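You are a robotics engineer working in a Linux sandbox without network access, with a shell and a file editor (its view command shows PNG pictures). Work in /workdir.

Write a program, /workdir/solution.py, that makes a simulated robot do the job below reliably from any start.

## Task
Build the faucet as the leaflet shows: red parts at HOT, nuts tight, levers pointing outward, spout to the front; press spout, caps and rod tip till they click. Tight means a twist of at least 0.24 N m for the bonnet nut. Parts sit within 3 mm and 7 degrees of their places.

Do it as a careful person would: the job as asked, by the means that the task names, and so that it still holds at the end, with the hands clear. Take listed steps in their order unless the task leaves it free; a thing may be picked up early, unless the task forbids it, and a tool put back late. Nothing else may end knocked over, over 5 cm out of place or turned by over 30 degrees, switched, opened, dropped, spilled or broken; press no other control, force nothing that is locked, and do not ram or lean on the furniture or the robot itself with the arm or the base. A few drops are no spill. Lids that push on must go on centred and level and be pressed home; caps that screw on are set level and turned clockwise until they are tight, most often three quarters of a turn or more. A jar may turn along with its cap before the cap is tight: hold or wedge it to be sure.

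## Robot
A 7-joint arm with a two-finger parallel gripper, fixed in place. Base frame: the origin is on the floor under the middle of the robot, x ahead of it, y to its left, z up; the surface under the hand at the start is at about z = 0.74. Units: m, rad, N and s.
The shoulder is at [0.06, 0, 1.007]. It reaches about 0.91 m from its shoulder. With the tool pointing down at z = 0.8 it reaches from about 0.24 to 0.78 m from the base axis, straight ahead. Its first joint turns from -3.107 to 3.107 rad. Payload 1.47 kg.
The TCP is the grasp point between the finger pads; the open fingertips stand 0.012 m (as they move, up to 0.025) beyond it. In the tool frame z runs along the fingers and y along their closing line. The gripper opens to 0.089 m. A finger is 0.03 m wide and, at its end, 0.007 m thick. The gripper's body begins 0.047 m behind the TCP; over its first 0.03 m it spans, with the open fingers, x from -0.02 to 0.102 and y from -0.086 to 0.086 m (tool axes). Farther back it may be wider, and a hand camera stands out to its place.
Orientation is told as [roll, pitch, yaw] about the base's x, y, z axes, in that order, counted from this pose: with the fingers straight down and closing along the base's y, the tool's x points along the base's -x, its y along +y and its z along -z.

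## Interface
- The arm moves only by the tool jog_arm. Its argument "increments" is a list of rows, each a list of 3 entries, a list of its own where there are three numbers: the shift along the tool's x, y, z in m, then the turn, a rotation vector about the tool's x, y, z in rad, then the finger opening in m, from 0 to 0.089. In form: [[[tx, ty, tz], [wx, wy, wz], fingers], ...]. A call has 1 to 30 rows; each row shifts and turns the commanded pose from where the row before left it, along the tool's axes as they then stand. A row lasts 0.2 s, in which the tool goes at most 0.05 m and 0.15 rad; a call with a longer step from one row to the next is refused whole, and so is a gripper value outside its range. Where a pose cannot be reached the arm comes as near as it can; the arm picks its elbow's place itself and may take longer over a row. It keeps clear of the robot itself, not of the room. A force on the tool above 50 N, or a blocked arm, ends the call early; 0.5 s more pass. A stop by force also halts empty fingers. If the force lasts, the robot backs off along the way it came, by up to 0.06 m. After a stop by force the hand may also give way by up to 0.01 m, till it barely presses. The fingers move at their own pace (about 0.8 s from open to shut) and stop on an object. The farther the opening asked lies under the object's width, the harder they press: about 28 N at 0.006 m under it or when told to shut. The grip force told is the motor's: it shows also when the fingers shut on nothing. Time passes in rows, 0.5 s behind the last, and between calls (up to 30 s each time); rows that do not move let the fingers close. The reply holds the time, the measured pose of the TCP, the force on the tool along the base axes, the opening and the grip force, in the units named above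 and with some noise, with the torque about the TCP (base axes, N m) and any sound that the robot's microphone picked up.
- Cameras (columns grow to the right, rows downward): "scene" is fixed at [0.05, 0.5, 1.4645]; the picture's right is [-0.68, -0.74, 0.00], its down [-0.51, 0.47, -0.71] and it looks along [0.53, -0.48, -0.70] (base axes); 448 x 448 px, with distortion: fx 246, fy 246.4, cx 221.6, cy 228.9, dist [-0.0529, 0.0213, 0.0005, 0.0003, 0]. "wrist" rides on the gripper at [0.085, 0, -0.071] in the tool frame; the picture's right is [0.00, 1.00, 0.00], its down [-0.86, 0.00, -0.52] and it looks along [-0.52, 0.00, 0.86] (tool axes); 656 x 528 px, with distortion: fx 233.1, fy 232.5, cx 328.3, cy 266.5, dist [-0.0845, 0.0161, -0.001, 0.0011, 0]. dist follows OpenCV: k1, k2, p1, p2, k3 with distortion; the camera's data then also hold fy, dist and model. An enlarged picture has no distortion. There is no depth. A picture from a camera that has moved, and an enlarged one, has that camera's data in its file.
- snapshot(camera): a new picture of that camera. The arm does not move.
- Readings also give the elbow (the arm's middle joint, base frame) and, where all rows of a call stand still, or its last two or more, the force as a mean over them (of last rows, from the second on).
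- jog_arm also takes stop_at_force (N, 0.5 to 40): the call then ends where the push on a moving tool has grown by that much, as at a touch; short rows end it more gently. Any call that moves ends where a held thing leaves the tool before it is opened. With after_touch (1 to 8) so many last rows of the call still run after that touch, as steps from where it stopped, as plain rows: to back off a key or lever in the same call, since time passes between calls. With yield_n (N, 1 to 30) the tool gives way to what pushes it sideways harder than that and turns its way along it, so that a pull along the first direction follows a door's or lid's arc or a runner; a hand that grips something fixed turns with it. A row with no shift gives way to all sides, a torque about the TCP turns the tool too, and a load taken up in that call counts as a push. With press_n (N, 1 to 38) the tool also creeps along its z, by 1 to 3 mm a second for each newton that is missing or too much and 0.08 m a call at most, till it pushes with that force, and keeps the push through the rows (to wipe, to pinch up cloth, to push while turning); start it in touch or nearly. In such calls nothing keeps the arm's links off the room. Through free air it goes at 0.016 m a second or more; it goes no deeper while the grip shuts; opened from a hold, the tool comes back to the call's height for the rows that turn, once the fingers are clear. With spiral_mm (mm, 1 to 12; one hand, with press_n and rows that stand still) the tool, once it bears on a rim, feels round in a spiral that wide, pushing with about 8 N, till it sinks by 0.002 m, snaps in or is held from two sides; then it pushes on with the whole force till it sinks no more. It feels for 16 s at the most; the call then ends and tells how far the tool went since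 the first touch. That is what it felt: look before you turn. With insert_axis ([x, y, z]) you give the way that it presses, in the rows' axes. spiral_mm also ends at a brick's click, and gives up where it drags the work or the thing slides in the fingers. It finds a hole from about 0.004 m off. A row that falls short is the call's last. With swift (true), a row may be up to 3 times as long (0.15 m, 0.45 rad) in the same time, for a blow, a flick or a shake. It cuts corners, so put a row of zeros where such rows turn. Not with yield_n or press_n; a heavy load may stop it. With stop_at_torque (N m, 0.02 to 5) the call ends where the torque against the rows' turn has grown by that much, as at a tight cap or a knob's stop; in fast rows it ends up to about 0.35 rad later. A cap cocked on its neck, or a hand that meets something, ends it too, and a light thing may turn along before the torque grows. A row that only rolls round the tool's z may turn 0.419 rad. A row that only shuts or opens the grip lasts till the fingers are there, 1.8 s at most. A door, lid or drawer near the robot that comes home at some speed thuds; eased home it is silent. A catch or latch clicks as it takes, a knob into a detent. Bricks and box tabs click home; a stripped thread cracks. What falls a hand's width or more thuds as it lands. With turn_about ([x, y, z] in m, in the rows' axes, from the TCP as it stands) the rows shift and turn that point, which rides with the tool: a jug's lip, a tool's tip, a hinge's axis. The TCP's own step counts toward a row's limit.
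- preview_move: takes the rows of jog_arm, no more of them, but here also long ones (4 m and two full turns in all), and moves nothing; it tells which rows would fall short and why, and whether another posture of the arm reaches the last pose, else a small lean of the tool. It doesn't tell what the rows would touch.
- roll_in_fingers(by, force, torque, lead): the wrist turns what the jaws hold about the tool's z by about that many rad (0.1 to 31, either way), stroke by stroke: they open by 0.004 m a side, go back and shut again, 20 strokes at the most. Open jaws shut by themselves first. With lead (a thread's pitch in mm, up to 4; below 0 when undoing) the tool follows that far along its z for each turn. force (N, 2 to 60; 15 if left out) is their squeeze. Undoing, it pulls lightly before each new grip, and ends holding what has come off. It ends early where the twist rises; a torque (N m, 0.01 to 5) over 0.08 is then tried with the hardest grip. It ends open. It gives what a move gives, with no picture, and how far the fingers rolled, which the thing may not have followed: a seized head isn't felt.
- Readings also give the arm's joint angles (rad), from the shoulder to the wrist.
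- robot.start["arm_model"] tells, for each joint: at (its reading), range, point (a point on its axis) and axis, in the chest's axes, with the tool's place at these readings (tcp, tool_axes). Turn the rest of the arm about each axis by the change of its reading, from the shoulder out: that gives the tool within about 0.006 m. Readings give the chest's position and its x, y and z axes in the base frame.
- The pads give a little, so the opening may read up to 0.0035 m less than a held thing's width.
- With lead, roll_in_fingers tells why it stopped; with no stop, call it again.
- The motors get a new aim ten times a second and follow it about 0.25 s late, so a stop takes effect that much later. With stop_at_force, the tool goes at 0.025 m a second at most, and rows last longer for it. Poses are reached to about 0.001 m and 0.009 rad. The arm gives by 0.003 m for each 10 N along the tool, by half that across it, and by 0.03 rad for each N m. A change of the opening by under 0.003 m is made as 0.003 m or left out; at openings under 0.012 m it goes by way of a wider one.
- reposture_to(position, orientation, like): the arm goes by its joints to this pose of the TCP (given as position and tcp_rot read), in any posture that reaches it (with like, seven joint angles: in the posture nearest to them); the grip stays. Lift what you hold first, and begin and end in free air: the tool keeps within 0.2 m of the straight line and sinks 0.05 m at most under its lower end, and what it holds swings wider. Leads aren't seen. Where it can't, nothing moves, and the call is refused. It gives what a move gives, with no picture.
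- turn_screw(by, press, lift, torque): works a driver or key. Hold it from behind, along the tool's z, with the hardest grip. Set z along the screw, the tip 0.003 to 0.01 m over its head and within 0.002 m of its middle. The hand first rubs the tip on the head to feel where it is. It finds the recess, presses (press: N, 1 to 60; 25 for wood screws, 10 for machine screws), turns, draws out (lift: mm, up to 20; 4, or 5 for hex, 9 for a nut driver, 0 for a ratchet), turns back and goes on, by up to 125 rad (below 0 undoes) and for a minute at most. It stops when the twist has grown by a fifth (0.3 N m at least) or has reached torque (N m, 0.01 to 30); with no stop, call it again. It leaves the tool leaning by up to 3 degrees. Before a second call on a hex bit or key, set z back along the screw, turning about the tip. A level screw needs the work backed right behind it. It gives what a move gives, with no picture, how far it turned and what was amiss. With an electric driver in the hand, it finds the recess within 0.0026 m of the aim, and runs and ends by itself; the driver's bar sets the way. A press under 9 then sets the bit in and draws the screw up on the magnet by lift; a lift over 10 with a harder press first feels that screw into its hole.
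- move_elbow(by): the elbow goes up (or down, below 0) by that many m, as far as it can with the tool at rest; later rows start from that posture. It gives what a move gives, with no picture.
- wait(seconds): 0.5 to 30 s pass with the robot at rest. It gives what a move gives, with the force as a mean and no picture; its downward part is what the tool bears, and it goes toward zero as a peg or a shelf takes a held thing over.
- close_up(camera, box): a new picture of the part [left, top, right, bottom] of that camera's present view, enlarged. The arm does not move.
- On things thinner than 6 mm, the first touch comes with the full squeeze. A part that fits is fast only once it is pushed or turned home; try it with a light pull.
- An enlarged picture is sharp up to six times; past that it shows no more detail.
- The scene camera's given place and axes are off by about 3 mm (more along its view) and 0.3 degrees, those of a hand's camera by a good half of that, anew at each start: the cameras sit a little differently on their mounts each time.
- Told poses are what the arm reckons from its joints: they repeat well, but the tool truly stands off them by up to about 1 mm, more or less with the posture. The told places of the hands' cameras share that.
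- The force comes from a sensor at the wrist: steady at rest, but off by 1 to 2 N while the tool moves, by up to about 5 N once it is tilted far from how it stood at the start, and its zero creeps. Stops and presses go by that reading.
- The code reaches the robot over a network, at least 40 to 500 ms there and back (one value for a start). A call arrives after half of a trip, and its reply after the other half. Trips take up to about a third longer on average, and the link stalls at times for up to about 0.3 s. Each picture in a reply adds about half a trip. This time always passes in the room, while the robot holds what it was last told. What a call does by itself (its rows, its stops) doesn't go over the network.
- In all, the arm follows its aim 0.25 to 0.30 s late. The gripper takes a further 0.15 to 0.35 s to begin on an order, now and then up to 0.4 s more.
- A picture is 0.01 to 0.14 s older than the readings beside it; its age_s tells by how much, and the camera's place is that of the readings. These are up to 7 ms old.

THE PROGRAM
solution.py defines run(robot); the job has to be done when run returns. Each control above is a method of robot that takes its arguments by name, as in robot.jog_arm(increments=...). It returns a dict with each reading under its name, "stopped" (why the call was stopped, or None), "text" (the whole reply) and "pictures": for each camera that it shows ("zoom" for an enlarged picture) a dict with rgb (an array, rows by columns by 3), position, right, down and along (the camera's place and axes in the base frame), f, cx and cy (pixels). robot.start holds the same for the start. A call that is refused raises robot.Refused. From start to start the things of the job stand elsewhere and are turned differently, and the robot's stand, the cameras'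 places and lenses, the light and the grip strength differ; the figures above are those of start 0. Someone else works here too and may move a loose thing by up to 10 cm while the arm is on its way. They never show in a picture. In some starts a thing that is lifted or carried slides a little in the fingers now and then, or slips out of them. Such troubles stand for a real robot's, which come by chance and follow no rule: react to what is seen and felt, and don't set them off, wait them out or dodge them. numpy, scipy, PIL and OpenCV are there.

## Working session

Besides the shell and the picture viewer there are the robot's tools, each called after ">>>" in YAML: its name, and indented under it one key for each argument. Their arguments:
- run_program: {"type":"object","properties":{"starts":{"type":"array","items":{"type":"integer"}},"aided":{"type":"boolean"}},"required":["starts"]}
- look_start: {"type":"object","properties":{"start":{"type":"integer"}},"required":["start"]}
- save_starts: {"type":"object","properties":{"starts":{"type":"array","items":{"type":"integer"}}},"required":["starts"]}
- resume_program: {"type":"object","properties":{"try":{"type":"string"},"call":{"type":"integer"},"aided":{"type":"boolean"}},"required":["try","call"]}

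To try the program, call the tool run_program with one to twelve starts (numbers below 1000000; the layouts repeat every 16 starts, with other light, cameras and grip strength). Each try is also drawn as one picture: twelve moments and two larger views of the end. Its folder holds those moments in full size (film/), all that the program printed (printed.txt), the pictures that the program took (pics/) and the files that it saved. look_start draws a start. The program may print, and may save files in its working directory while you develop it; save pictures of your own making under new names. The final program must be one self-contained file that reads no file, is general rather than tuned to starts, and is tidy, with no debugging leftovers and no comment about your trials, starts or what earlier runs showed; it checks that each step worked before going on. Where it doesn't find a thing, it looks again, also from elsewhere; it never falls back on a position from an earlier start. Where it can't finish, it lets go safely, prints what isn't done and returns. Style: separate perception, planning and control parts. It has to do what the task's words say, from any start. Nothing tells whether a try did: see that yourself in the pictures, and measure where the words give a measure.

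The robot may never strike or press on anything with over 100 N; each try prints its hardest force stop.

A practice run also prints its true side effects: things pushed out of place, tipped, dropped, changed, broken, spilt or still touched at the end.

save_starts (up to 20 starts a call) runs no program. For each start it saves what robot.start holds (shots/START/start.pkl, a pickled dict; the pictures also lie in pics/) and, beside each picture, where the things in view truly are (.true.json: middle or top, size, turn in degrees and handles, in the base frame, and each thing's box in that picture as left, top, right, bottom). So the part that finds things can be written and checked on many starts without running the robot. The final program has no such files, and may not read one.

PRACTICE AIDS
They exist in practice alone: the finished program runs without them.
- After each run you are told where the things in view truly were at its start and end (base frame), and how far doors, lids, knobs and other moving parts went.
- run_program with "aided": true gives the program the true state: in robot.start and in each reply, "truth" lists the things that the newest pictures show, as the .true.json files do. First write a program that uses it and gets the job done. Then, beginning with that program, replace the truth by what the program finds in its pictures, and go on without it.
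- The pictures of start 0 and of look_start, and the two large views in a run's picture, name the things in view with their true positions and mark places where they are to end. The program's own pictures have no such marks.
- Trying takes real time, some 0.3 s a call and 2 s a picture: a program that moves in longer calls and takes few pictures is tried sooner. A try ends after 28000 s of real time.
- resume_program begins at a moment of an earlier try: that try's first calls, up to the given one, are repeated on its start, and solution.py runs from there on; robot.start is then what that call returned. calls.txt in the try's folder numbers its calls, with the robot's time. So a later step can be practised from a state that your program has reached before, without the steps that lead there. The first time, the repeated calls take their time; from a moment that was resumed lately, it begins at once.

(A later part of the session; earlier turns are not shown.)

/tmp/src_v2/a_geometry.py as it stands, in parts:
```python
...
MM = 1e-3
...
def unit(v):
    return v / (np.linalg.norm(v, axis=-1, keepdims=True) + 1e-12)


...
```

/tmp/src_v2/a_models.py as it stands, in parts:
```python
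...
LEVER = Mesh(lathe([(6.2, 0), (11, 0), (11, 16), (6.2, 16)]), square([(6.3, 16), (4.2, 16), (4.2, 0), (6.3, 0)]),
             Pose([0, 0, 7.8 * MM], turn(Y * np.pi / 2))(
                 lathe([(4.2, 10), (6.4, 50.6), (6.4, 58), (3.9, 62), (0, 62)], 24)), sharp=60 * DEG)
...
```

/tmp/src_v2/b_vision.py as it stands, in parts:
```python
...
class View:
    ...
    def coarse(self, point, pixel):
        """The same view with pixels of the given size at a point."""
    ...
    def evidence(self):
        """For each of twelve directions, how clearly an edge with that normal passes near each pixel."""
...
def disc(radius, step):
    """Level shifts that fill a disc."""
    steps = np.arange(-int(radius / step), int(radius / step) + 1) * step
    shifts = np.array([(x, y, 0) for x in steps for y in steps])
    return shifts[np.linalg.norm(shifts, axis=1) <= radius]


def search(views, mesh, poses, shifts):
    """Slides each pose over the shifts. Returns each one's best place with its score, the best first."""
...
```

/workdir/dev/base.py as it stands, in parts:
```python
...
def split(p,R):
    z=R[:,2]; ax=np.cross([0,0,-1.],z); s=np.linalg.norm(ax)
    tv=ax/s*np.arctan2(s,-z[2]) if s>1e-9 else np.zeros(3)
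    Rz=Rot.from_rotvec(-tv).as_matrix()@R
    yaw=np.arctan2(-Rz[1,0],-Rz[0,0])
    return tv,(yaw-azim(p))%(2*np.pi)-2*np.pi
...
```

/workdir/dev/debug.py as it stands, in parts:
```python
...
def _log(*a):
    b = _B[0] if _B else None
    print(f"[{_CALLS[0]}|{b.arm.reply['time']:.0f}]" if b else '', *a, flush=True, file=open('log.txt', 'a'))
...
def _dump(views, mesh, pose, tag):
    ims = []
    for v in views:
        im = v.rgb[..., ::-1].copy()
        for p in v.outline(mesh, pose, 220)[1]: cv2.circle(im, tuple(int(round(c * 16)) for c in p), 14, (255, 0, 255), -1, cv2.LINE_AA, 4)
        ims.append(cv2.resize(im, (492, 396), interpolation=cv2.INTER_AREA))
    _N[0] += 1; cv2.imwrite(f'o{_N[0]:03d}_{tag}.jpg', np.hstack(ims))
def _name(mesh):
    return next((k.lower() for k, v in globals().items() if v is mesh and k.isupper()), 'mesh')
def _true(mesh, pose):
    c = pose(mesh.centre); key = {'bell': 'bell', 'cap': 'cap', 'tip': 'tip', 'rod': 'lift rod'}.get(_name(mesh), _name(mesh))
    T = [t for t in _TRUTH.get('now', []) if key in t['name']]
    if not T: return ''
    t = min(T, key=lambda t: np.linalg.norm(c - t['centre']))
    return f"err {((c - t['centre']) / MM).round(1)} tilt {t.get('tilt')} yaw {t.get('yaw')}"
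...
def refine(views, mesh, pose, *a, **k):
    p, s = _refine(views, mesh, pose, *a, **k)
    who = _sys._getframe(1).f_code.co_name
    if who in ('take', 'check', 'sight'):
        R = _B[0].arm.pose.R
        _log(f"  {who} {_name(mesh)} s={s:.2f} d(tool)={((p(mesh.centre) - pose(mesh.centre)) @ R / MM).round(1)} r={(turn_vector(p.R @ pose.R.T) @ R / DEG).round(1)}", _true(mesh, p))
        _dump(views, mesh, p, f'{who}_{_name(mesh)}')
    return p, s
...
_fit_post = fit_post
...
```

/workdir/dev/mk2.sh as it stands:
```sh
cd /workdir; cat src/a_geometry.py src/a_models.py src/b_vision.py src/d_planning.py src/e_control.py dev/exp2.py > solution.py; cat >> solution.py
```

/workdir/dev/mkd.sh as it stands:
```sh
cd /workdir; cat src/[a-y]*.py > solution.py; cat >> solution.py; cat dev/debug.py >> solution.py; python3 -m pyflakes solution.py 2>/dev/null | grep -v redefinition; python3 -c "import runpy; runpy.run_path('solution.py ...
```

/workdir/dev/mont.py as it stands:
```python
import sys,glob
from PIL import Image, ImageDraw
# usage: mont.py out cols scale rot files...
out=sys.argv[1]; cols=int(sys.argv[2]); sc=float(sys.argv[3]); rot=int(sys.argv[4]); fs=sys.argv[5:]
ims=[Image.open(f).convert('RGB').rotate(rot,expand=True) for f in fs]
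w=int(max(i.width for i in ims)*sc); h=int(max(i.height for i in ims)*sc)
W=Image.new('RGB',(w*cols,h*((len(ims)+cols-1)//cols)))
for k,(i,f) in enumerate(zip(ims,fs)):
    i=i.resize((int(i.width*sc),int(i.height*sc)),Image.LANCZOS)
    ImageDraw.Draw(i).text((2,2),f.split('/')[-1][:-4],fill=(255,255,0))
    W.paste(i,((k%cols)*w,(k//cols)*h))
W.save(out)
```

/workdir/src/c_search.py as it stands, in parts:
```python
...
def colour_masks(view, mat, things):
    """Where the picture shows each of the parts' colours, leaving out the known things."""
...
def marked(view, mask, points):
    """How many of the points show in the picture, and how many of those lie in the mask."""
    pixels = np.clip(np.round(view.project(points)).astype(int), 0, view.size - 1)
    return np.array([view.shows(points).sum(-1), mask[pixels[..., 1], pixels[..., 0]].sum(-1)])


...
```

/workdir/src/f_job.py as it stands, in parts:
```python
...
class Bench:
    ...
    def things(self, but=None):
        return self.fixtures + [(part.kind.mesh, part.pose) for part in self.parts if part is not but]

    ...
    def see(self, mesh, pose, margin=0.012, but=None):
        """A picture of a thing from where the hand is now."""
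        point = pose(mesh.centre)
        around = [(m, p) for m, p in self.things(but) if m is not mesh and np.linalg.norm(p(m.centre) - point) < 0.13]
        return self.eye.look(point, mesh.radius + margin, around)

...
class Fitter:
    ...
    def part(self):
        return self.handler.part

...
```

>>> run_program:
  starts: [1,2,3,4,5,6,7,8,9,10,12,15]
  aided: true

```text
start 1: the simulator could not run this start; take another

start 2: the program ran to its end; ended at 1487 s after 589 calls; force stops 0; side effects: none; picture: runs/024_start2/film.png
truly, at the start (base frame, m): red cartridge middle [0.661, 0.322, 0.785], turned -45.0 degrees; chrome bell cover middle [0.65, 0.21, 0.771], turned 95.0 degrees; faucet lever middle [0.548, 0.152, 0.757], turned -45.0 degrees; blue cartridge middle [0.378, 0.605, 0.785], turned -45.0 degrees; chrome bell cover middle [0.143, 0.662, 0.768], turned 150.0 degrees; faucet lever middle [0.208, 0.492, 0.757], turned 135.0 degrees; black base ring middle [0.3, 0.541, 0.754], turned -45.0 degrees; black base ring middle [0.307, 0.393, 0.754], turned -45.0 degrees; black base ring middle [0.469, 0.193, 0.754], turned -74.0 degrees; bonnet nut middle [0.714, 0.269, 0.758], turned -45.0 degrees; red index cap middle [0.619, 0.294, 0.755], turned -35.0 degrees; bonnet nut middle [0.313, 0.653, 0.758], turned -24.0 degrees; blue index cap middle [0.355, 0.697, 0.755], turned -169.0 degrees; faucet spout middle [0.638, 0.101, 0.803], turned -45.0 degrees; brass rod tip middle [0.412, 0.325, 0.757], turned 122.0 degrees
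truly, at the end (base frame, m): chrome bell cover middle [0.412, 0.5, 0.801], turned 95.0 degrees; faucet lever middle [0.574, 0.338, 0.833], turned -45.0 degrees; chrome bell cover middle [0.555, 0.355, 0.801], turned 104.0 degrees; faucet lever middle [0.394, 0.518, 0.833], turned 135.0 degrees; black base ring middle [0.411, 0.5, 0.774], turned -57.0 degrees; black base ring middle [0.484, 0.428, 0.774], turned -59.0 degrees; black base ring middle [0.556, 0.356, 0.774], turned -62.0 degrees; drain lift rod middle [0.51, 0.454, 0.814], turned -76.0 degrees; red index cap middle [0.412, 0.5, 0.848], turned 85.0 degrees; blue index cap middle [0.556, 0.355, 0.848], turned 163.0 degrees; faucet spout middle [0.455, 0.399, 0.834], turned -45.0 degrees; brass rod tip middle [0.51, 0.454, 0.862], turned 131.0 degrees; faucet deck middle [0.484, 0.428, 0.777], turned -45.0 degrees; faucet parts board middle [0.442, 0.386, 0.756], turned -45.0 degrees; faucet leaflet middle [0.724, 0.541, 0.873], turned -52.0 degrees
red cap (left): the red cap has moved
blue cap (right): the blue cap has moved
The faucet is built.

start 3: the simulator could not run this start; take another

start 4: the simulator could not run this start; take another

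start 5: the program did not end by itself; ended at 65 s after 42 calls; force stops 0; side effects: none; picture: runs/024_start5/film.png
truly, at the start (base frame, m): red cartridge middle [0.661, 0.322, 0.785], turned -45.0 degrees; chrome bell cover middle [0.718, 0.182, 0.771], turned 82.0 degrees; faucet lever middle [0.548, 0.152, 0.757], turned -45.0 degrees; blue cartridge middle [0.378, 0.605, 0.785], turned -45.0 degrees; chrome bell cover middle [0.277, 0.757, 0.771], turned 90.0 degrees; faucet lever middle [0.209, 0.492, 0.757], turned 135.0 degrees; black base ring middle [0.165, 0.641, 0.754], turned -144.0 degrees; black base ring middle [0.297, 0.417, 0.754], turned -31.0 degrees; black base ring middle [0.465, 0.262, 0.754], turned 100.0 degrees; drain lift rod middle [0.233, 0.615, 0.794], turned -45.0 degrees; bonnet nut middle [0.714, 0.269, 0.758], turned -45.0 degrees; red index cap middle [0.665, 0.372, 0.755], turned 147.0 degrees; bonnet nut middle [0.322, 0.672, 0.758], turned 132.0 degrees; blue index cap middle [0.212, 0.423, 0.755], turned -38.0 degrees; faucet spout middle [0.63, 0.109, 0.765], turned -37.0 degrees; brass rod tip middle [0.416, 0.317, 0.757], turned -124.0 degrees
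truly, at the end (base frame, m): red cartridge middle [0.661, 0.322, 0.785], turned -45.0 degrees; chrome bell cover middle [0.718, 0.182, 0.771], turned 82.0 degrees; faucet lever middle [0.548, 0.152, 0.757], turned -45.0 degrees; blue cartridge middle [0.378, 0.605, 0.785], turned -45.0 degrees; chrome bell cover middle [0.277, 0.757, 0.771], turned 90.0 degrees; faucet lever middle [0.209, 0.492, 0.757], turned 135.0 degrees; black base ring middle [0.165, 0.641, 0.754], turned -144.0 degrees; black base ring middle [0.297, 0.417, 0.754], turned -31.0 degrees; black base ring middle [0.465, 0.262, 0.754], turned 100.0 degrees; drain lift rod middle [0.233, 0.615, 0.794], turned -45.0 degrees; bonnet nut middle [0.714, 0.269, 0.758], turned -45.0 degrees; red index cap middle [0.665, 0.372, 0.755], turned 147.0 degrees; bonnet nut middle [0.322, 0.672, 0.758], turned 132.0 degrees; blue index cap middle [0.212, 0.423, 0.755], turned -38.0 degrees; faucet spout middle [0.63, 0.109, 0.765], turned -37.0 degrees; brass rod tip middle [0.416, 0.317, 0.757], turned -124.0 degrees

start 6: the simulator could not run this start; take another

start 7: the simulator could not run this start; take another

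start 8: the program ran to its end; ended at 1179 s after 536 calls; force stops 0; side effects: none; picture: runs/024_start8/film.png
truly, at the start (base frame, m): red cartridge middle [0.555, 0.287, 0.785], turned -45.0 degrees; chrome bell cover middle [0.741, 0.134, 0.762], turned 11.0 degrees; faucet lever middle [0.443, 0.132, 0.757], turned 126.0 degrees; blue cartridge middle [0.272, 0.569, 0.785], turned -45.0 degrees; chrome bell cover middle [-0.042, 0.462, 0.767], turned 34.0 degrees; faucet lever middle [0.102, 0.456, 0.757], turned 135.0 degrees; black base ring middle [0.293, 0.186, 0.754], turned 58.0 degrees; black base ring middle [0.187, 0.384, 0.754], turned 141.0 degrees; black base ring middle [0.414, 0.212, 0.754], turned 40.0 degrees; drain lift rod middle [0.127, 0.58, 0.794], turned -45.0 degrees; bonnet nut middle [0.608, 0.234, 0.758], turned -45.0 degrees; red index cap middle [0.525, 0.351, 0.755], turned -37.0 degrees; bonnet nut middle [0.236, 0.614, 0.758], turned 51.0 degrees; blue index cap middle [0.104, 0.644, 0.755], turned 174.0 degrees; faucet spout middle [0.532, 0.066, 0.803], turned -45.0 degrees; brass rod tip middle [0.329, 0.309, 0.757], turned 148.0 degrees
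truly, at the end (base frame, m): chrome bell cover middle [0.306, 0.466, 0.801], turned 61.0 degrees; faucet lever middle [0.468, 0.302, 0.833], turned -45.0 degrees; chrome bell cover middle [0.451, 0.32, 0.801], turned -22.0 degrees; faucet lever middle [0.288, 0.483, 0.833], turned 134.0 degrees; black base ring middle [0.451, 0.32, 0.774], turned 96.0 degrees; black base ring middle [0.307, 0.465, 0.774], turned 130.0 degrees; black base ring middle [0.378, 0.393, 0.774], turned 55.0 degrees; drain lift rod middle [0.404, 0.418, 0.814], turned -72.0 degrees; red index cap middle [0.306, 0.465, 0.848], turned 22.0 degrees; blue index cap middle [0.45, 0.32, 0.848], turned 128.0 degrees; faucet spout middle [0.349, 0.364, 0.834], turned -45.0 degrees; brass rod tip middle [0.404, 0.418, 0.862], turned 147.0 degrees; faucet deck middle [0.378, 0.392, 0.777], turned -45.0 degrees; faucet parts board middle [0.336, 0.35, 0.756], turned -45.0 degrees; faucet leaflet middle [0.583, 0.52, 0.873], turned -42.0 degrees
ring (right): the ring has moved
The faucet is built.

start 9: the program did not end by itself; ended at 68 s after 42 calls; force stops 0; side effects: none; picture: runs/024_start9/film.png
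truly, at the start (base frame, m): red cartridge middle [0.626, 0.286, 0.785], turned -45.0 degrees; chrome bell cover middle [0.757, 0.136, 0.77], turned -148.0 degrees; faucet lever middle [0.513, 0.117, 0.757], turned -45.0 degrees; blue cartridge middle [0.343, 0.569, 0.785], turned -45.0 degrees; chrome bell cover middle [0.11, 0.602, 0.771], turned 153.0 degrees; faucet lever middle [0.173, 0.456, 0.757], turned 135.0 degrees; black base ring middle [0.008, 0.498, 0.75], turned 82.0 degrees; black base ring middle [0.231, 0.353, 0.754], turned 161.0 degrees; black base ring middle [0.617, 0.352, 0.754], turned -135.0 degrees; drain lift rod middle [0.198, 0.58, 0.794], turned -45.0 degrees; bonnet nut middle [0.679, 0.233, 0.758], turned -45.0 degrees; red index cap middle [0.466, 0.251, 0.755], turned -92.0 degrees; bonnet nut middle [0.29, 0.622, 0.758], turned -45.0 degrees; blue index cap middle [0.226, 0.679, 0.755], turned 34.0 degrees; faucet spout middle [0.627, 0.08, 0.765], turned 48.0 degrees; brass rod tip middle [0.306, 0.384, 0.757], turned -47.0 degrees
truly, at the end (base frame, m): red cartridge middle [0.626, 0.286, 0.785], turned -45.0 degrees; chrome bell cover middle [0.757, 0.136, 0.77], turned -148.0 degrees; faucet lever middle [0.513, 0.117, 0.757], turned -45.0 degrees; blue cartridge middle [0.343, 0.569, 0.785], turned -45.0 degrees; chrome bell cover middle [0.11, 0.602, 0.771], turned 153.0 degrees; faucet lever middle [0.173, 0.456, 0.757], turned 135.0 degrees; black base ring middle [0.008, 0.498, 0.75], turned 82.0 degrees; black base ring middle [0.231, 0.353, 0.754], turned 161.0 degrees; black base ring middle [0.617, 0.352, 0.754], turned -135.0 degrees; drain lift rod middle [0.198, 0.58, 0.794], turned -45.0 degrees; bonnet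 nut middle [0.679, 0.233, 0.758], turned -45.0 degrees; red index cap middle [0.466, 0.251, 0.755], turned -92.0 degrees; bonnet nut middle [0.29, 0.622, 0.758], turned -45.0 degrees; blue index cap middle [0.226, 0.679, 0.755], turned 34.0 degrees; faucet spout middle [0.627, 0.08, 0.765], turned 49.0 degrees; brass rod tip middle [0.306, 0.384, 0.757], turned -47.0 degrees

start 10: the program ran to its end; ended at 1112 s after 528 calls; force stops 0; side effects: none; picture: runs/024_start10/film.png
truly, at the start (base frame, m): red cartridge middle [0.661, 0.181, 0.785], turned -45.0 degrees; chrome bell cover middle [0.744, -0.059, 0.762], turned 137.0 degrees; faucet lever middle [0.548, 0.011, 0.757], turned -45.0 degrees; blue cartridge middle [0.378, 0.463, 0.785], turned -45.0 degrees; chrome bell cover middle [0.184, 0.248, 0.768], turned 85.0 degrees; faucet lever middle [0.221, 0.35, 0.757], turned -43.0 degrees; black base ring middle [0.186, 0.445, 0.754], turned -49.0 degrees; black base ring middle [0.306, 0.378, 0.754], turned 60.0 degrees; black base ring middle [0.445, 0.084, 0.754], turned 49.0 degrees; drain lift rod middle [0.233, 0.474, 0.794], turned -45.0 degrees; bonnet nut middle [0.714, 0.128, 0.758], turned -45.0 degrees; red index cap middle [0.337, 0.303, 0.755], turned -163.0 degrees; bonnet nut middle [0.325, 0.516, 0.758], turned -45.0 degrees; blue index cap middle [0.12, 0.334, 0.755], turned -87.0 degrees; faucet spout middle [0.638, -0.04, 0.803], turned -45.0 degrees; brass rod tip middle [0.405, 0.175, 0.757], turned 172.0 degrees
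truly, at the end (base frame, m): chrome bell cover middle [0.412, 0.359, 0.801], turned -166.0 degrees; faucet lever middle [0.574, 0.196, 0.833], turned -45.0 degrees; chrome bell cover middle [0.557, 0.214, 0.801], turned 50.0 degrees; faucet lever middle [0.394, 0.376, 0.833], turned 135.0 degrees; black base ring middle [0.556, 0.213, 0.774], turned -109.0 degrees; black base ring middle [0.412, 0.358, 0.774], turned 14.0 degrees; black base ring middle [0.485, 0.286, 0.774], turned 64.0 degrees; drain lift rod middle [0.511, 0.312, 0.814], turned -79.0 degrees; red index cap middle [0.412, 0.358, 0.848], turned -117.0 degrees; blue index cap middle [0.556, 0.214, 0.848], turned -150.0 degrees; faucet spout middle [0.456, 0.257, 0.834], turned -45.0 degrees; brass rod tip middle [0.511, 0.312, 0.862], turned 180.0 degrees; faucet deck middle [0.484, 0.286, 0.777], turned -45.0 degrees; faucet parts board middle [0.442, 0.244, 0.756], turned -45.0 degrees; faucet leaflet middle [0.677, 0.447, 0.873], turned -48.0 degrees
The faucet is built.

start 12: the simulator could not run this start; take another

start 15: the program ran to its end; ended at 1401 s after 566 calls; force stops 0; side effects: none; picture: runs/024_start15/film.png
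truly, at the start (base frame, m): red cartridge middle [0.732, 0.251, 0.785], turned -45.0 degrees; chrome bell cover middle [0.863, 0.065, 0.762], turned 37.0 degrees; faucet lever middle [0.619, 0.081, 0.757], turned -45.0 degrees; blue cartridge middle [0.449, 0.534, 0.785], turned -45.0 degrees; chrome bell cover middle [0.142, 0.425, 0.767], turned 65.0 degrees; faucet lever middle [0.279, 0.421, 0.757], turned 135.0 degrees; black base ring middle [0.368, 0.258, 0.754], turned -153.0 degrees; black base ring middle [0.344, 0.342, 0.754], turned 61.0 degrees; black base ring middle [0.667, 0.206, 0.754], turned 46.0 degrees; drain lift rod middle [0.304, 0.545, 0.794], turned -45.0 degrees; bonnet nut middle [0.785, 0.198, 0.758], turned -45.0 degrees; red index cap middle [0.555, 0.21, 0.755], turned 28.0 degrees; bonnet nut middle [0.393, 0.601, 0.758], turned 9.0 degrees; blue index cap middle [0.373, 0.539, 0.755], turned 69.0 degrees; faucet spout middle [0.709, 0.031, 0.803], turned -45.0 degrees; brass rod tip middle [0.47, 0.207, 0.757], turned 50.0 degrees
truly, at the end (base frame, m): chrome bell cover middle [0.483, 0.43, 0.801], turned 83.0 degrees; faucet lever middle [0.645, 0.268, 0.833], turned -45.0 degrees; chrome bell cover middle [0.627, 0.285, 0.801], turned 5.0 degrees; faucet lever middle [0.465, 0.447, 0.833], turned 135.0 degrees; black base ring middle [0.628, 0.285, 0.774], turned -172.0 degrees; black base ring middle [0.483, 0.429, 0.774], turned 60.0 degrees; black base ring middle [0.555, 0.356, 0.774], turned -16.0 degrees; drain lift rod middle [0.581, 0.383, 0.814], turned -73.0 degrees; red index cap middle [0.483, 0.429, 0.848], turned 72.0 degrees; blue index cap middle [0.627, 0.285, 0.848], turned 39.0 degrees; faucet spout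 middle [0.526, 0.329, 0.834], turned -45.0 degrees; brass rod tip middle [0.581, 0.383, 0.862], turned 57.0 degrees; faucet deck middle [0.555, 0.357, 0.777], turned -45.0 degrees; faucet parts board middle [0.513, 0.315, 0.756], turned -45.0 degrees; faucet leaflet middle [0.725, 0.535, 0.873], turned -48.0 degrees
bell (left): the bell is not where it was
The faucet is built.
```

```bash
cd /workdir; ls runs | grep 024; for s in 5 9; do tail -n 3 runs/024_start$s/printed.txt runs/024_start$s/log.txt runs/024_start$s/calls.txt | cut -c1-200; done; dmesg 2>/dev/null | tail -5; cat /sys/fs/cgroup/memory.events /sys/fs/cgroup/memory.peak /sys/fs/cgroup/memory.max 2>/dev/null; free -m; df -h /workdir | tail -1; du -sh runs; for s in 2 8 10 15; do tail -n 1 runs/024_start$s/log.txt; done
```

```text
024_start1
024_start10
024_start12
024_start15
024_start2
024_start3
024_start4
024_start5
024_start6
024_start7
024_start8
024_start9
==> runs/024_start5/printed.txt <==

==> runs/024_start5/log.txt <==
[11|15]     touch [-0.1 -0.2 12.6] F [-0.4 -0.3  0.8]

==> runs/024_start5/calls.txt <==
40 62.6 s close_up
41 64.7 s jog_arm
42 64.8 s close_up
==> runs/024_start9/printed.txt <==

==> runs/024_start9/log.txt <==
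[11|17]     touch [ 0.   0.1 12.3] F [-0.2 -0.2  0.4]

==> runs/024_start9/calls.txt <==
40 65.3 s close_up
41 67.4 s jog_arm
42 67.5 s close_up
               total        used        free      shared  buff/cache   available
Mem:            3984         320        3730          13         115        3664
Swap:              0           0           0
/dev/vda        252G  2.8G   79G   4% /
1.4G	runs
[589|1486] END real 2626s
[536|1179] END real 2283s
[528|1112] END real 2178s
[566|1401] END real 2508s
```

```bash
cd /workdir; cat > dev/brief.py <<'E'
"""Summarises the logs of a run: only what is out of the ordinary."""
import sys,re,glob
for d in sorted(glob.glob(f'/workdir/runs/{sys.argv[1]}_start*'),key=lambda d:int(d.split('start')[1])):
    if len(sys.argv)>2 and d.split('start')[1] not in sys.argv[2:]: continue
    try: L=open(d+'/log.txt').read().splitlines()
    except FileNotFoundError: continue
    print('==',d.split('/')[-1],L[-1][:40]); step='';touches=0
    for l in L:
        m=re.search(r' s=([\d.]+)',l); sc=float(m.group(1)) if m else 1
        dt=re.search(r'd\(tool\)=\[([^\]]*)\]',l); dt=max(abs(float(x)) for x in dt.group(1).split()) if dt else 0
        r=re.search(r' r=\[([^\]]*)\]',l); r=max(abs(float(x)) for x in r.group(1).split()) if r else 0
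        if 'STEP' in l:
            if touches>3: print('   touches',touches,step)
            step=l.split('STEP ')[1].split(' real')[0]; touches=0
        touches+='touch' in l
        gl=re.search(r'grip-lean (\d+)',l)
        if ('TROUBLE' in l or 'stopped' in l and 'twist' not in l or 'thud' in l or 'no plan' in l or 'on_post' in l or sc<0.5 and 'bell' not in l or sc<0.44 or dt>2.0 or r>3
            or gl and int(gl.group(1))>30): print('  ',step[:14].ljust(14),re.sub(r'\s+',' ',l)[:150])
E
python3 dev/brief.py 024
```

```text
== 024_start1 [11|22]     touch [-0.5  0.4 12.6] F [-0
== 024_start2 [589|1486] END real 2626s
   lever (left)   [288|825] post cartridge s=0.00 d(tool)=[0. 0. 0.]
   lever (right)  [312|874] post cartridge s=0.00 d(tool)=[0. 0. 0.]
   lever (right)  [338|920] check lever s=0.77 d(tool)=[0.2 0.7 0.4] r=[-0.1 -3.1 -0.1] err [ 0.3 -0.1 1.3] tilt 4 yaw -45.0
   touches 5 lever (right)
   red cap (left) [344|939] take cap s=0.27 d(tool)=[-0.1 -0.4 -0.1] r=[ 0. -0. 0.3] err [0.5 1.3 0.3] tilt 0 yaw -35.0
   red cap (left) [344|939] TROUBLE the red cap has moved at [0.624 0.292 0.806] in ['_fit2', 'run', 'place', 'take_for', 'take']
   blue cap (righ [416|1113] take cap s=0.32 d(tool)=[-0.2 -0.4 0.1] r=[-0.2 0.1 -0. ] err [-0.8 1.3 1.5] tilt 0 yaw -169.0
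   blue cap (righ [416|1113] TROUBLE the blue cap has moved at [0.343 0.687 0.804] in ['_fit2', 'run', 'place', 'take_for', 'take']
   blue cap (righ [438|1193] plan cost 4.49 grip-lean 33 lean 35 roll -0.15 at [-13.5 0. 29.6] open 32 (1.0s)
   blue cap (righ [450|1216] post cartridge s=0.42 d(tool)=[0. 0.7 0. ]
== 024_start3 [8|15]     touch [ 0.4  0.2 11.8] F [0. 
== 024_start4 [8|13]     touch [ 0.4 -0.6 11.9] F [-0.
== 024_start5 [11|15]     touch [-0.1 -0.2 12.6] F [-0
== 024_start6 [8|13]     touch [-0.1 -0.  12.6] F [ 0.
== 024_start7 [10|18]     touch [ 0.   0.  12.1] F [0.
== 024_start8 [536|1179] END real 2283s
   ring (right)   [98|167] take ring s=0.07 d(tool)=[-0.1 -0.1 -0. ] r=[ 0. 0. -0.] err [-80.7 58.1 0.5] tilt 0 yaw 66.0
   ring (right)   [98|167] TROUBLE the ring has moved at [0.293 0.186 0.797] in ['_fit2', 'run', 'place', 'take_for', 'take']
   red cartridge  [154|295] in_hand cartridge s=0.62 d(tool)=[-0.5 -0. 4.2] r=[ 0.2 -0.6 -0.3] err [-0.7 -0.2 -0.1] tilt 1 yaw -45.0
   bell (left)    [271|722] in_hand bell s=0.85 d(tool)=[-0.5 0.1 2.7] r=[ 0.2 -1. 0.2] err [ 0. 0.2 -0. ] tilt 1 yaw 61.0
   lever (left)   [322|816] post cartridge s=0.00 d(tool)=[0. 0. 0.]
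   lever (left)   [330|828] check lever s=0.72 d(tool)=[ 0.2 -0.1 0.7] r=[ 0.7 -4.1 0.7] err [-0.6 -0.1 -1.8] tilt 4 yaw 135.0
   lever (right)  [346|860] post cartridge s=0.00 d(tool)=[0. 0. 0.]
   lever (right)  [361|882] check lever s=0.72 d(tool)=[0.5 0.8 0.5] r=[-0.1 -3.5 0.3] err [-0.2 -0.3 -0.3] tilt 4 yaw -45.0
== 024_start9 [11|17]     touch [ 0.   0.1 12.3] F [-0
== 024_start10 [528|1112] END real 2178s
   lever (left)   [307|750] check lever s=0.78 d(tool)=[-0.1 -0.1 2.6] r=[ 0.2 3.9 -0.1] err [-0.3 0.9 -0.4] tilt 4 yaw 135.0
   lever (right)  [323|778] post cartridge s=0.00 d(tool)=[0. 0. 0.]
   lever (right)  [330|791] check lever s=0.69 d(tool)=[0.3 0.7 0.6] r=[-0.4 -4.3 0.3] err [-0.1 -0.1 -1.6] tilt 4 yaw -45.0
   touches 4 blue cap (right)
   spout (stub)   [507|1081] in_hand spout s=0.72 d(tool)=[-1.8 -0.3 2.7] r=[-0.6 5.9 -0.1] err [ 2.2 2.6 -1.4] tilt 5 yaw -45.0
== 024_start12 [11|16]     touch [-0.6 -0.4 12. ] F [ 0
== 024_start15 [566|1401] END real 2508s
   blue cartridge [161|351] in_hand cartridge s=0.60 d(tool)=[-0.3 -0.1 3.1] r=[-0.2 0.2 0. ] err [0.5 0.6 0.6] tilt 0 yaw -45.0
   bell (left)    [250|726] locate bell s=0.41 at [865.3 64.1 742.4] moved [ 1.9 -1.4 1.7] tilt 0.7 yaw -1 err [ 2.2 -1.2 2.9] tilt 0 yaw 37.0
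   bell (left)    [250|726] locate bell s=0.41 at [865.3 64.4 743.3] moved [0.2 0.4 1. ] tilt 0.6 yaw -2 err [ 2.2 -0.8 3.8] tilt 0 yaw 37.0
   bell (left)    [250|726] locate bell s=0.11 at [846.7 85.9 747.7] moved [-4.1 -2.4 -2.6] tilt 14.1 yaw -2 err [-12.5 17. 7.5] tilt 0 yaw 37.0
   bell (left)    [250|726] TROUBLE the bell is not where it was at [0.835 0.084 0.871] in ['run', '_fit2', 'run', 'place', 'take_for']
   lever (left)   [334|944] post cartridge s=0.00 d(tool)=[0. 0. 0.]
   lever (left)   [349|973] check lever s=0.74 d(tool)=[0.1 0.4 0.5] r=[-0.4 -3.1 0.3] err [0.4 0.8 0.5] tilt 4 yaw 135.0
   lever (right)  [362|999] post cartridge s=0.00 d(tool)=[0. 0. 0.]
```

```bash
cd /workdir; grep STEP runs/024_start10/log.txt | cut -c1-80; R=runs/024_start2; python3 dev/mont.py /tmp/a.png 3 0.9 0 $(ls $R/o*take_cap.jpg | head -3) $(ls $R/o*post_cartridge.jpg | sed -n '5,7p') $(ls $R/o*check_lever.jpg | head -1) $(ls $R/o*check_cap.jpg | head -1)  $(ls $R/o*check_tip.jpg | head -1)
```

```text
[50|85] STEP ring (left) real 737s
[73|126] STEP ring (stub) real 779s
[97|168] STEP ring (right) real 825s
[120|207] STEP red cartridge (left) real 869s
[142|245] STEP blue cartridge (right) real 909s
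[163|287] STEP nut (left) real 956s
[199|452] STEP nut (right) real 1206s
[234|612] STEP bell (left) real 1470s
[260|664] STEP bell (right) real 1530s
[283|708] STEP lever (left) real 1584s
[307|750] STEP lever (right) real 1633s
[330|791] STEP red cap (left) real 1678s
[374|859] STEP blue cap (right) real 1786s
[427|940] STEP rod (guide) real 1916s
[450|982] STEP tip (guide) real 1967s
[492|1044] STEP spout (stub) real 2074s
```

View /tmp/a.png

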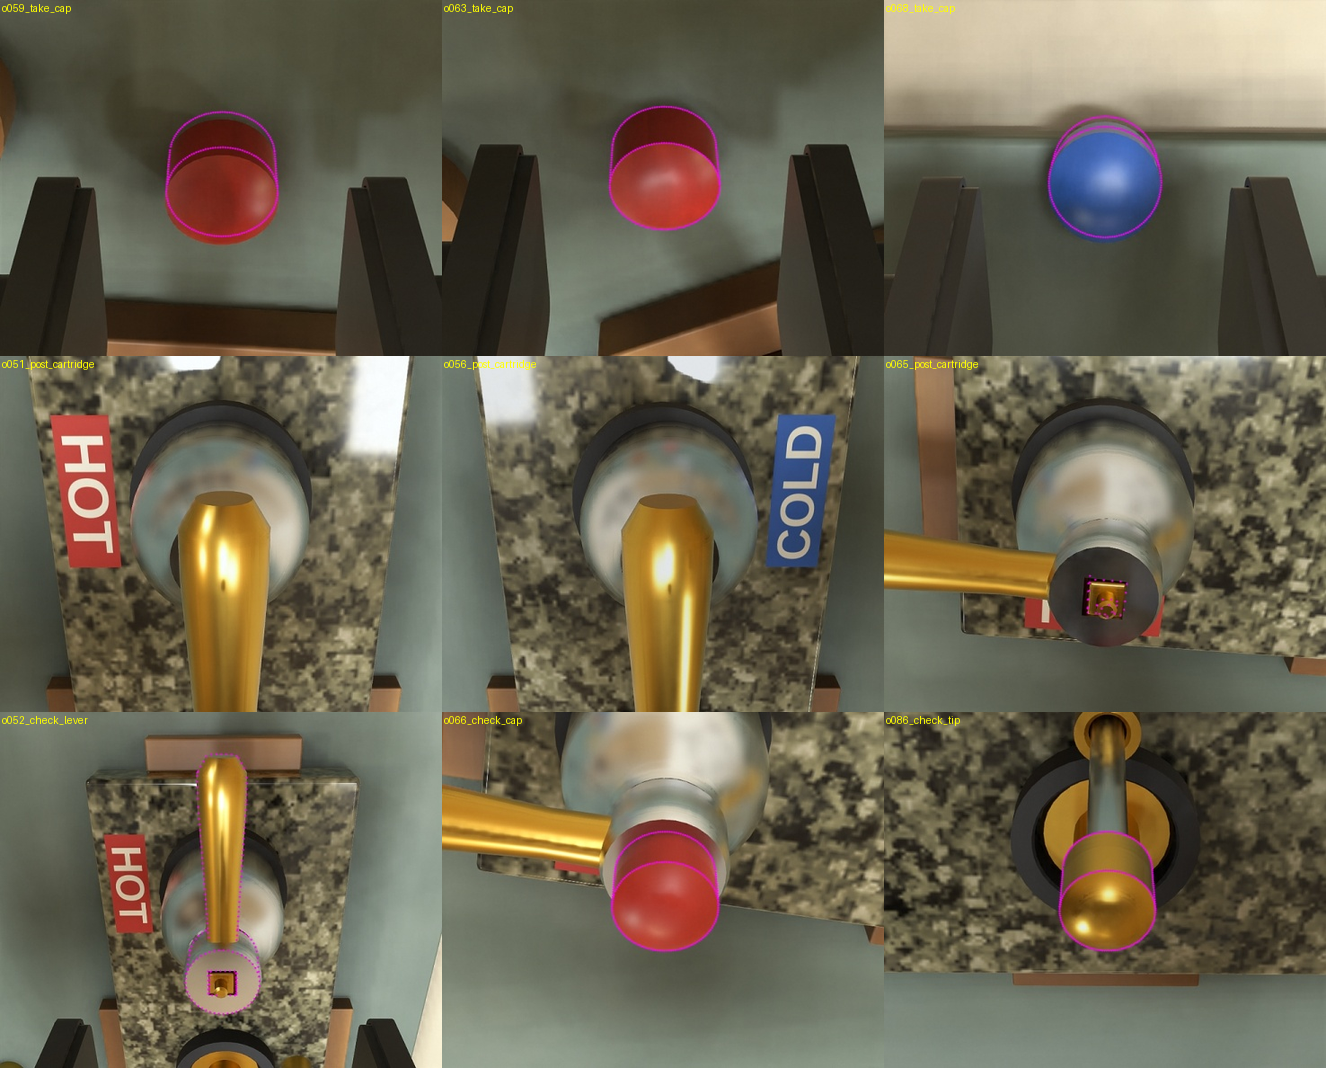

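```bash
cd /workdir; cat > /tmp/ed.py <<'E'
def sub(fn,a,b,n=1):
    fn='/workdir/'+fn; s=open(fn).read(); assert s.count(a)==n,(fn,a,s.count(a)); open(fn,'w').write(s.replace(a,b))
G='src/a_geometry.py'; M='src/a_models.py'; V='src/b_vision.py'; P='src/c_perception.py'; S='src/c_search.py'; L='src/d_planning.py'; C='src/e_control.py'; J='src/f_job.py'; D='dev/debug.py'
E
cat /tmp/ed.py - > /tmp/e1.py <<'E'
sub(V,'''        if factor not in self.copies:
''','''        if factor == 1:
            return self
        if factor not in self.copies:
''')
sub(V,'''        """For each of twelve directions, how clearly an edge with that normal passes near each pixel."""''','''        """For each of twelve directions, how clearly (in per cent) an edge with that normal passes each pixel."""''')
sub(V,"layers.append(edge - 0.6 * cv2.blur(edge, (17, 17)))","layers.append(np.round(100 * edge - 60 * cv2.blur(edge, (17, 17))).astype(np.int8))")
sub(V,"return self.evidence[layers, pixels[..., 1], pixels[..., 0]].mean(1)","return self.evidence[layers, pixels[..., 1], pixels[..., 0]].mean(1) / 100")
sub(S,'''def colour_masks(view, mat, things):
    """Where the picture shows each of the parts' colours, leaving out the known things."""''','''def colour_mask(view, colour, mat, things):
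    """Where the picture shows one of the parts' colours, leaving out the known things."""''')
sub(S,'''    return {colour: np.pad(cv2.GaussianBlur(np.float32(mask * free), (0, 0), 3)[1:-1, 1:-1], 1)
            for colour, mask in masks.items()}''','''    return np.pad(cv2.GaussianBlur(np.float32(masks[colour] * free), (0, 0), 3)[1:-1, 1:-1], 1)''')
sub(S,"marked(view, mask[kind.colour], spots","marked(view, mask, spots")
sub(S,"tally = np.zeros((2, len(poses), len(spots)))","tally = np.zeros((2, len(poses), len(spots)), np.float32)")
sub(S,"masks = [colour_masks(view, mat, things) for view in views]","masks = [colour_mask(view, kind.colour, mat, things) for view in views]")
sub(S,"masks[k][kind.colour]","masks[k]")
sub(S,'''def fit_post(view, mesh, pose):
    """The pose of a post whose height is known, and its score."""
    found = search([view.coarse(pose.t, 0.3 * MM)], mesh, [pose], disc(2.5 * MM, 0.3 * MM))[0][1]
    return max((refine([view], mesh, start, [0.8 * MM, 0.8 * MM, 0, 0, 0, 0.01], reaches=(10, 5, 3))
''','''def fit_nearby(view, mesh, pose):
    """The pose of a thing whose place is known to a few millimetres and whose height is known, and its score."""
    found = search([view.coarse(pose.t, 0.3 * MM)], mesh, [pose], disc(3 * MM, 0.3 * MM))[0][1]
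    return max((refine([view], mesh, start, [0.8 * MM, 0.8 * MM, 0, 0, 0, 0.015])
''')
sub(J,"fit_post(","fit_nearby(")
sub(J,'''        pose, score = refine([bench.see(kind.mesh, part.pose)], kind.mesh, part.pose,
                             [1 * MM, 1 * MM, 0.3 * MM, 0.005, 0.005, 0.02], reaches=(8, 4, 3))
        if score < 0.35 or np.linalg.norm(pose.t - part.pose.t) > 3 * MM:
''','''        pose, score = fit_nearby(bench.see(kind.mesh, part.pose), kind.mesh, part.pose)
        if score < 0.33:
''')
sub(J,'''        if score < 0.42:
            return False''','''        if score < (0.34 if kind.colour == "dark" else 0.42):
            return False''')
sub(J,'''            aside = -0.035 * unit(hand.R[:, 0] * [1, 1, 0])
''','''            aside = -0.035 * unit((hand.R[:, 0] + hand.R[:, 1] * (self.kind.mesh is LEVER) * 0.5) * [1, 1, 0])
''')
sub(D,'''_fit_post = fit_post
def fit_post(view, mesh, pose):
    p, s = _fit_post(view, mesh, pose)
    _log(f"  post {_name(mesh)} s={s:.2f} d(tool)={((p(mesh.centre) - pose(mesh.centre)) @ _B[0].arm.pose.R / MM).round(1)}")
    _dump([view], mesh, p, 'post_' + _name(mesh)); return p, s''','''_fit_nearby = fit_nearby
def fit_nearby(view, mesh, pose):
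    p, s = _fit_nearby(view, mesh, pose); who = _sys._getframe(1).f_code.co_name
    _log(f"  {who} {_name(mesh)} s={s:.2f} d(tool)={((p(mesh.centre) - pose(mesh.centre)) @ _B[0].arm.pose.R / MM).round(1)}", _true(mesh, p) if who == 'take' else '')
    _dump([view], mesh, p, who + '_' + _name(mesh)); return p, s''')
sub(D,"_log(f'END real {_time.time() - _T0:.0f}s')","import resource; _log(f'END real {_time.time() - _T0:.0f}s cpu {_time.process_time():.0f}s {resource.getrusage(0).ru_maxrss // 1024}MB')")
E
python3 /tmp/e1.py; python3 /tmp/m1.py; grep -h "locate bell" runs/02*/log.txt runs/02*/printed.txt | sed 's/.*s=\([0-9.]*\).*err \(\[[^]]*\]\).*/\1 \2/' | sort | head -30
```

```text
import 94 MB peak 94 now
views 160 MB peak 160 now
(527, 656, 3)
trim 232 MB peak 179 now
nut 1.5s copies [1, 1, 0, 1, 1, 1] 232 MB peak 206 now
red cartridge 1.7s copies [1, 1, 1, 1, 1, 1] 274 MB peak 210 now
blue cartridge 1.6s copies [1, 1, 1, 1, 1, 1] 281 MB peak 211 now
red cap 0.9s copies [1, 1, 1, 1, 1, 1] 281 MB peak 211 now
blue cap 0.8s copies [1, 1, 1, 1, 1, 1] 281 MB peak 211 now
ring 1.1s copies [1, 1, 1, 1, 1, 1] 281 MB peak 211 now
lever 2.7s copies [1, 1, 1, 1, 1, 1] 281 MB peak 211 now
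tip 1.3s copies [1, 1, 1, 1, 1, 1] 281 MB peak 241 now
rod 3.5s copies [2, 1, 1, 2, 2, 1] 283 MB peak 247 now
spout 19.4s copies [2, 2, 1, 2, 2, 2] 295 MB peak 256 now
bell 1.4s copies [2, 2, 1, 2, 2, 2] 309 MB peak 244 now
0.11 [-12.5  17.    7.5]
0.41 [ 2.2 -0.8  3.8]
0.41 [ 2.2 -1.2  2.9]
0.45 [1.8 0.6 2.5]
0.48 [0.6 0.3 2. ]
0.48 [0.6 0.3 2. ]
0.52 [-0.1  0.6  1.5]
0.52 [-0.1  0.6  1.6]
0.53 [-0.1  0.6  1.6]
0.55 [-0.3  0.1  0.4]
0.62 [0.3 0.3 0.7]
0.64 [-0.   0.1  0.4]
0.66 [ 0.1 -0.  -0.6]
0.68 [-0.  -0.   1.1]
0.68 [0.3 0.2 1.2]
0.70 [ 0.3 -0.   0.3]
0.70 [0.  0.7 0.9]
0.71 [-0.3  0.2  0.3]
0.73 [0.9 0.  1.2]
0.75 [ 0.1 -0.2  0.9]
0.75 [-0.6 -0.4 -0. ]
0.76 [-0.3  0.7  0.5]
0.77 [-0.   0.1  0.5]
0.77 [-0.3 -0.2  0.2]
0.78 [ 0.5 -0.2  0.7]
0.78 [-0.4  0.9  0.7]
```

```bash
cd /workdir; sh dev/mkd.sh </dev/null; rm -rf runs/024_start{1,3,4,5,6,7,9,12}
```

```text
(no output)
```

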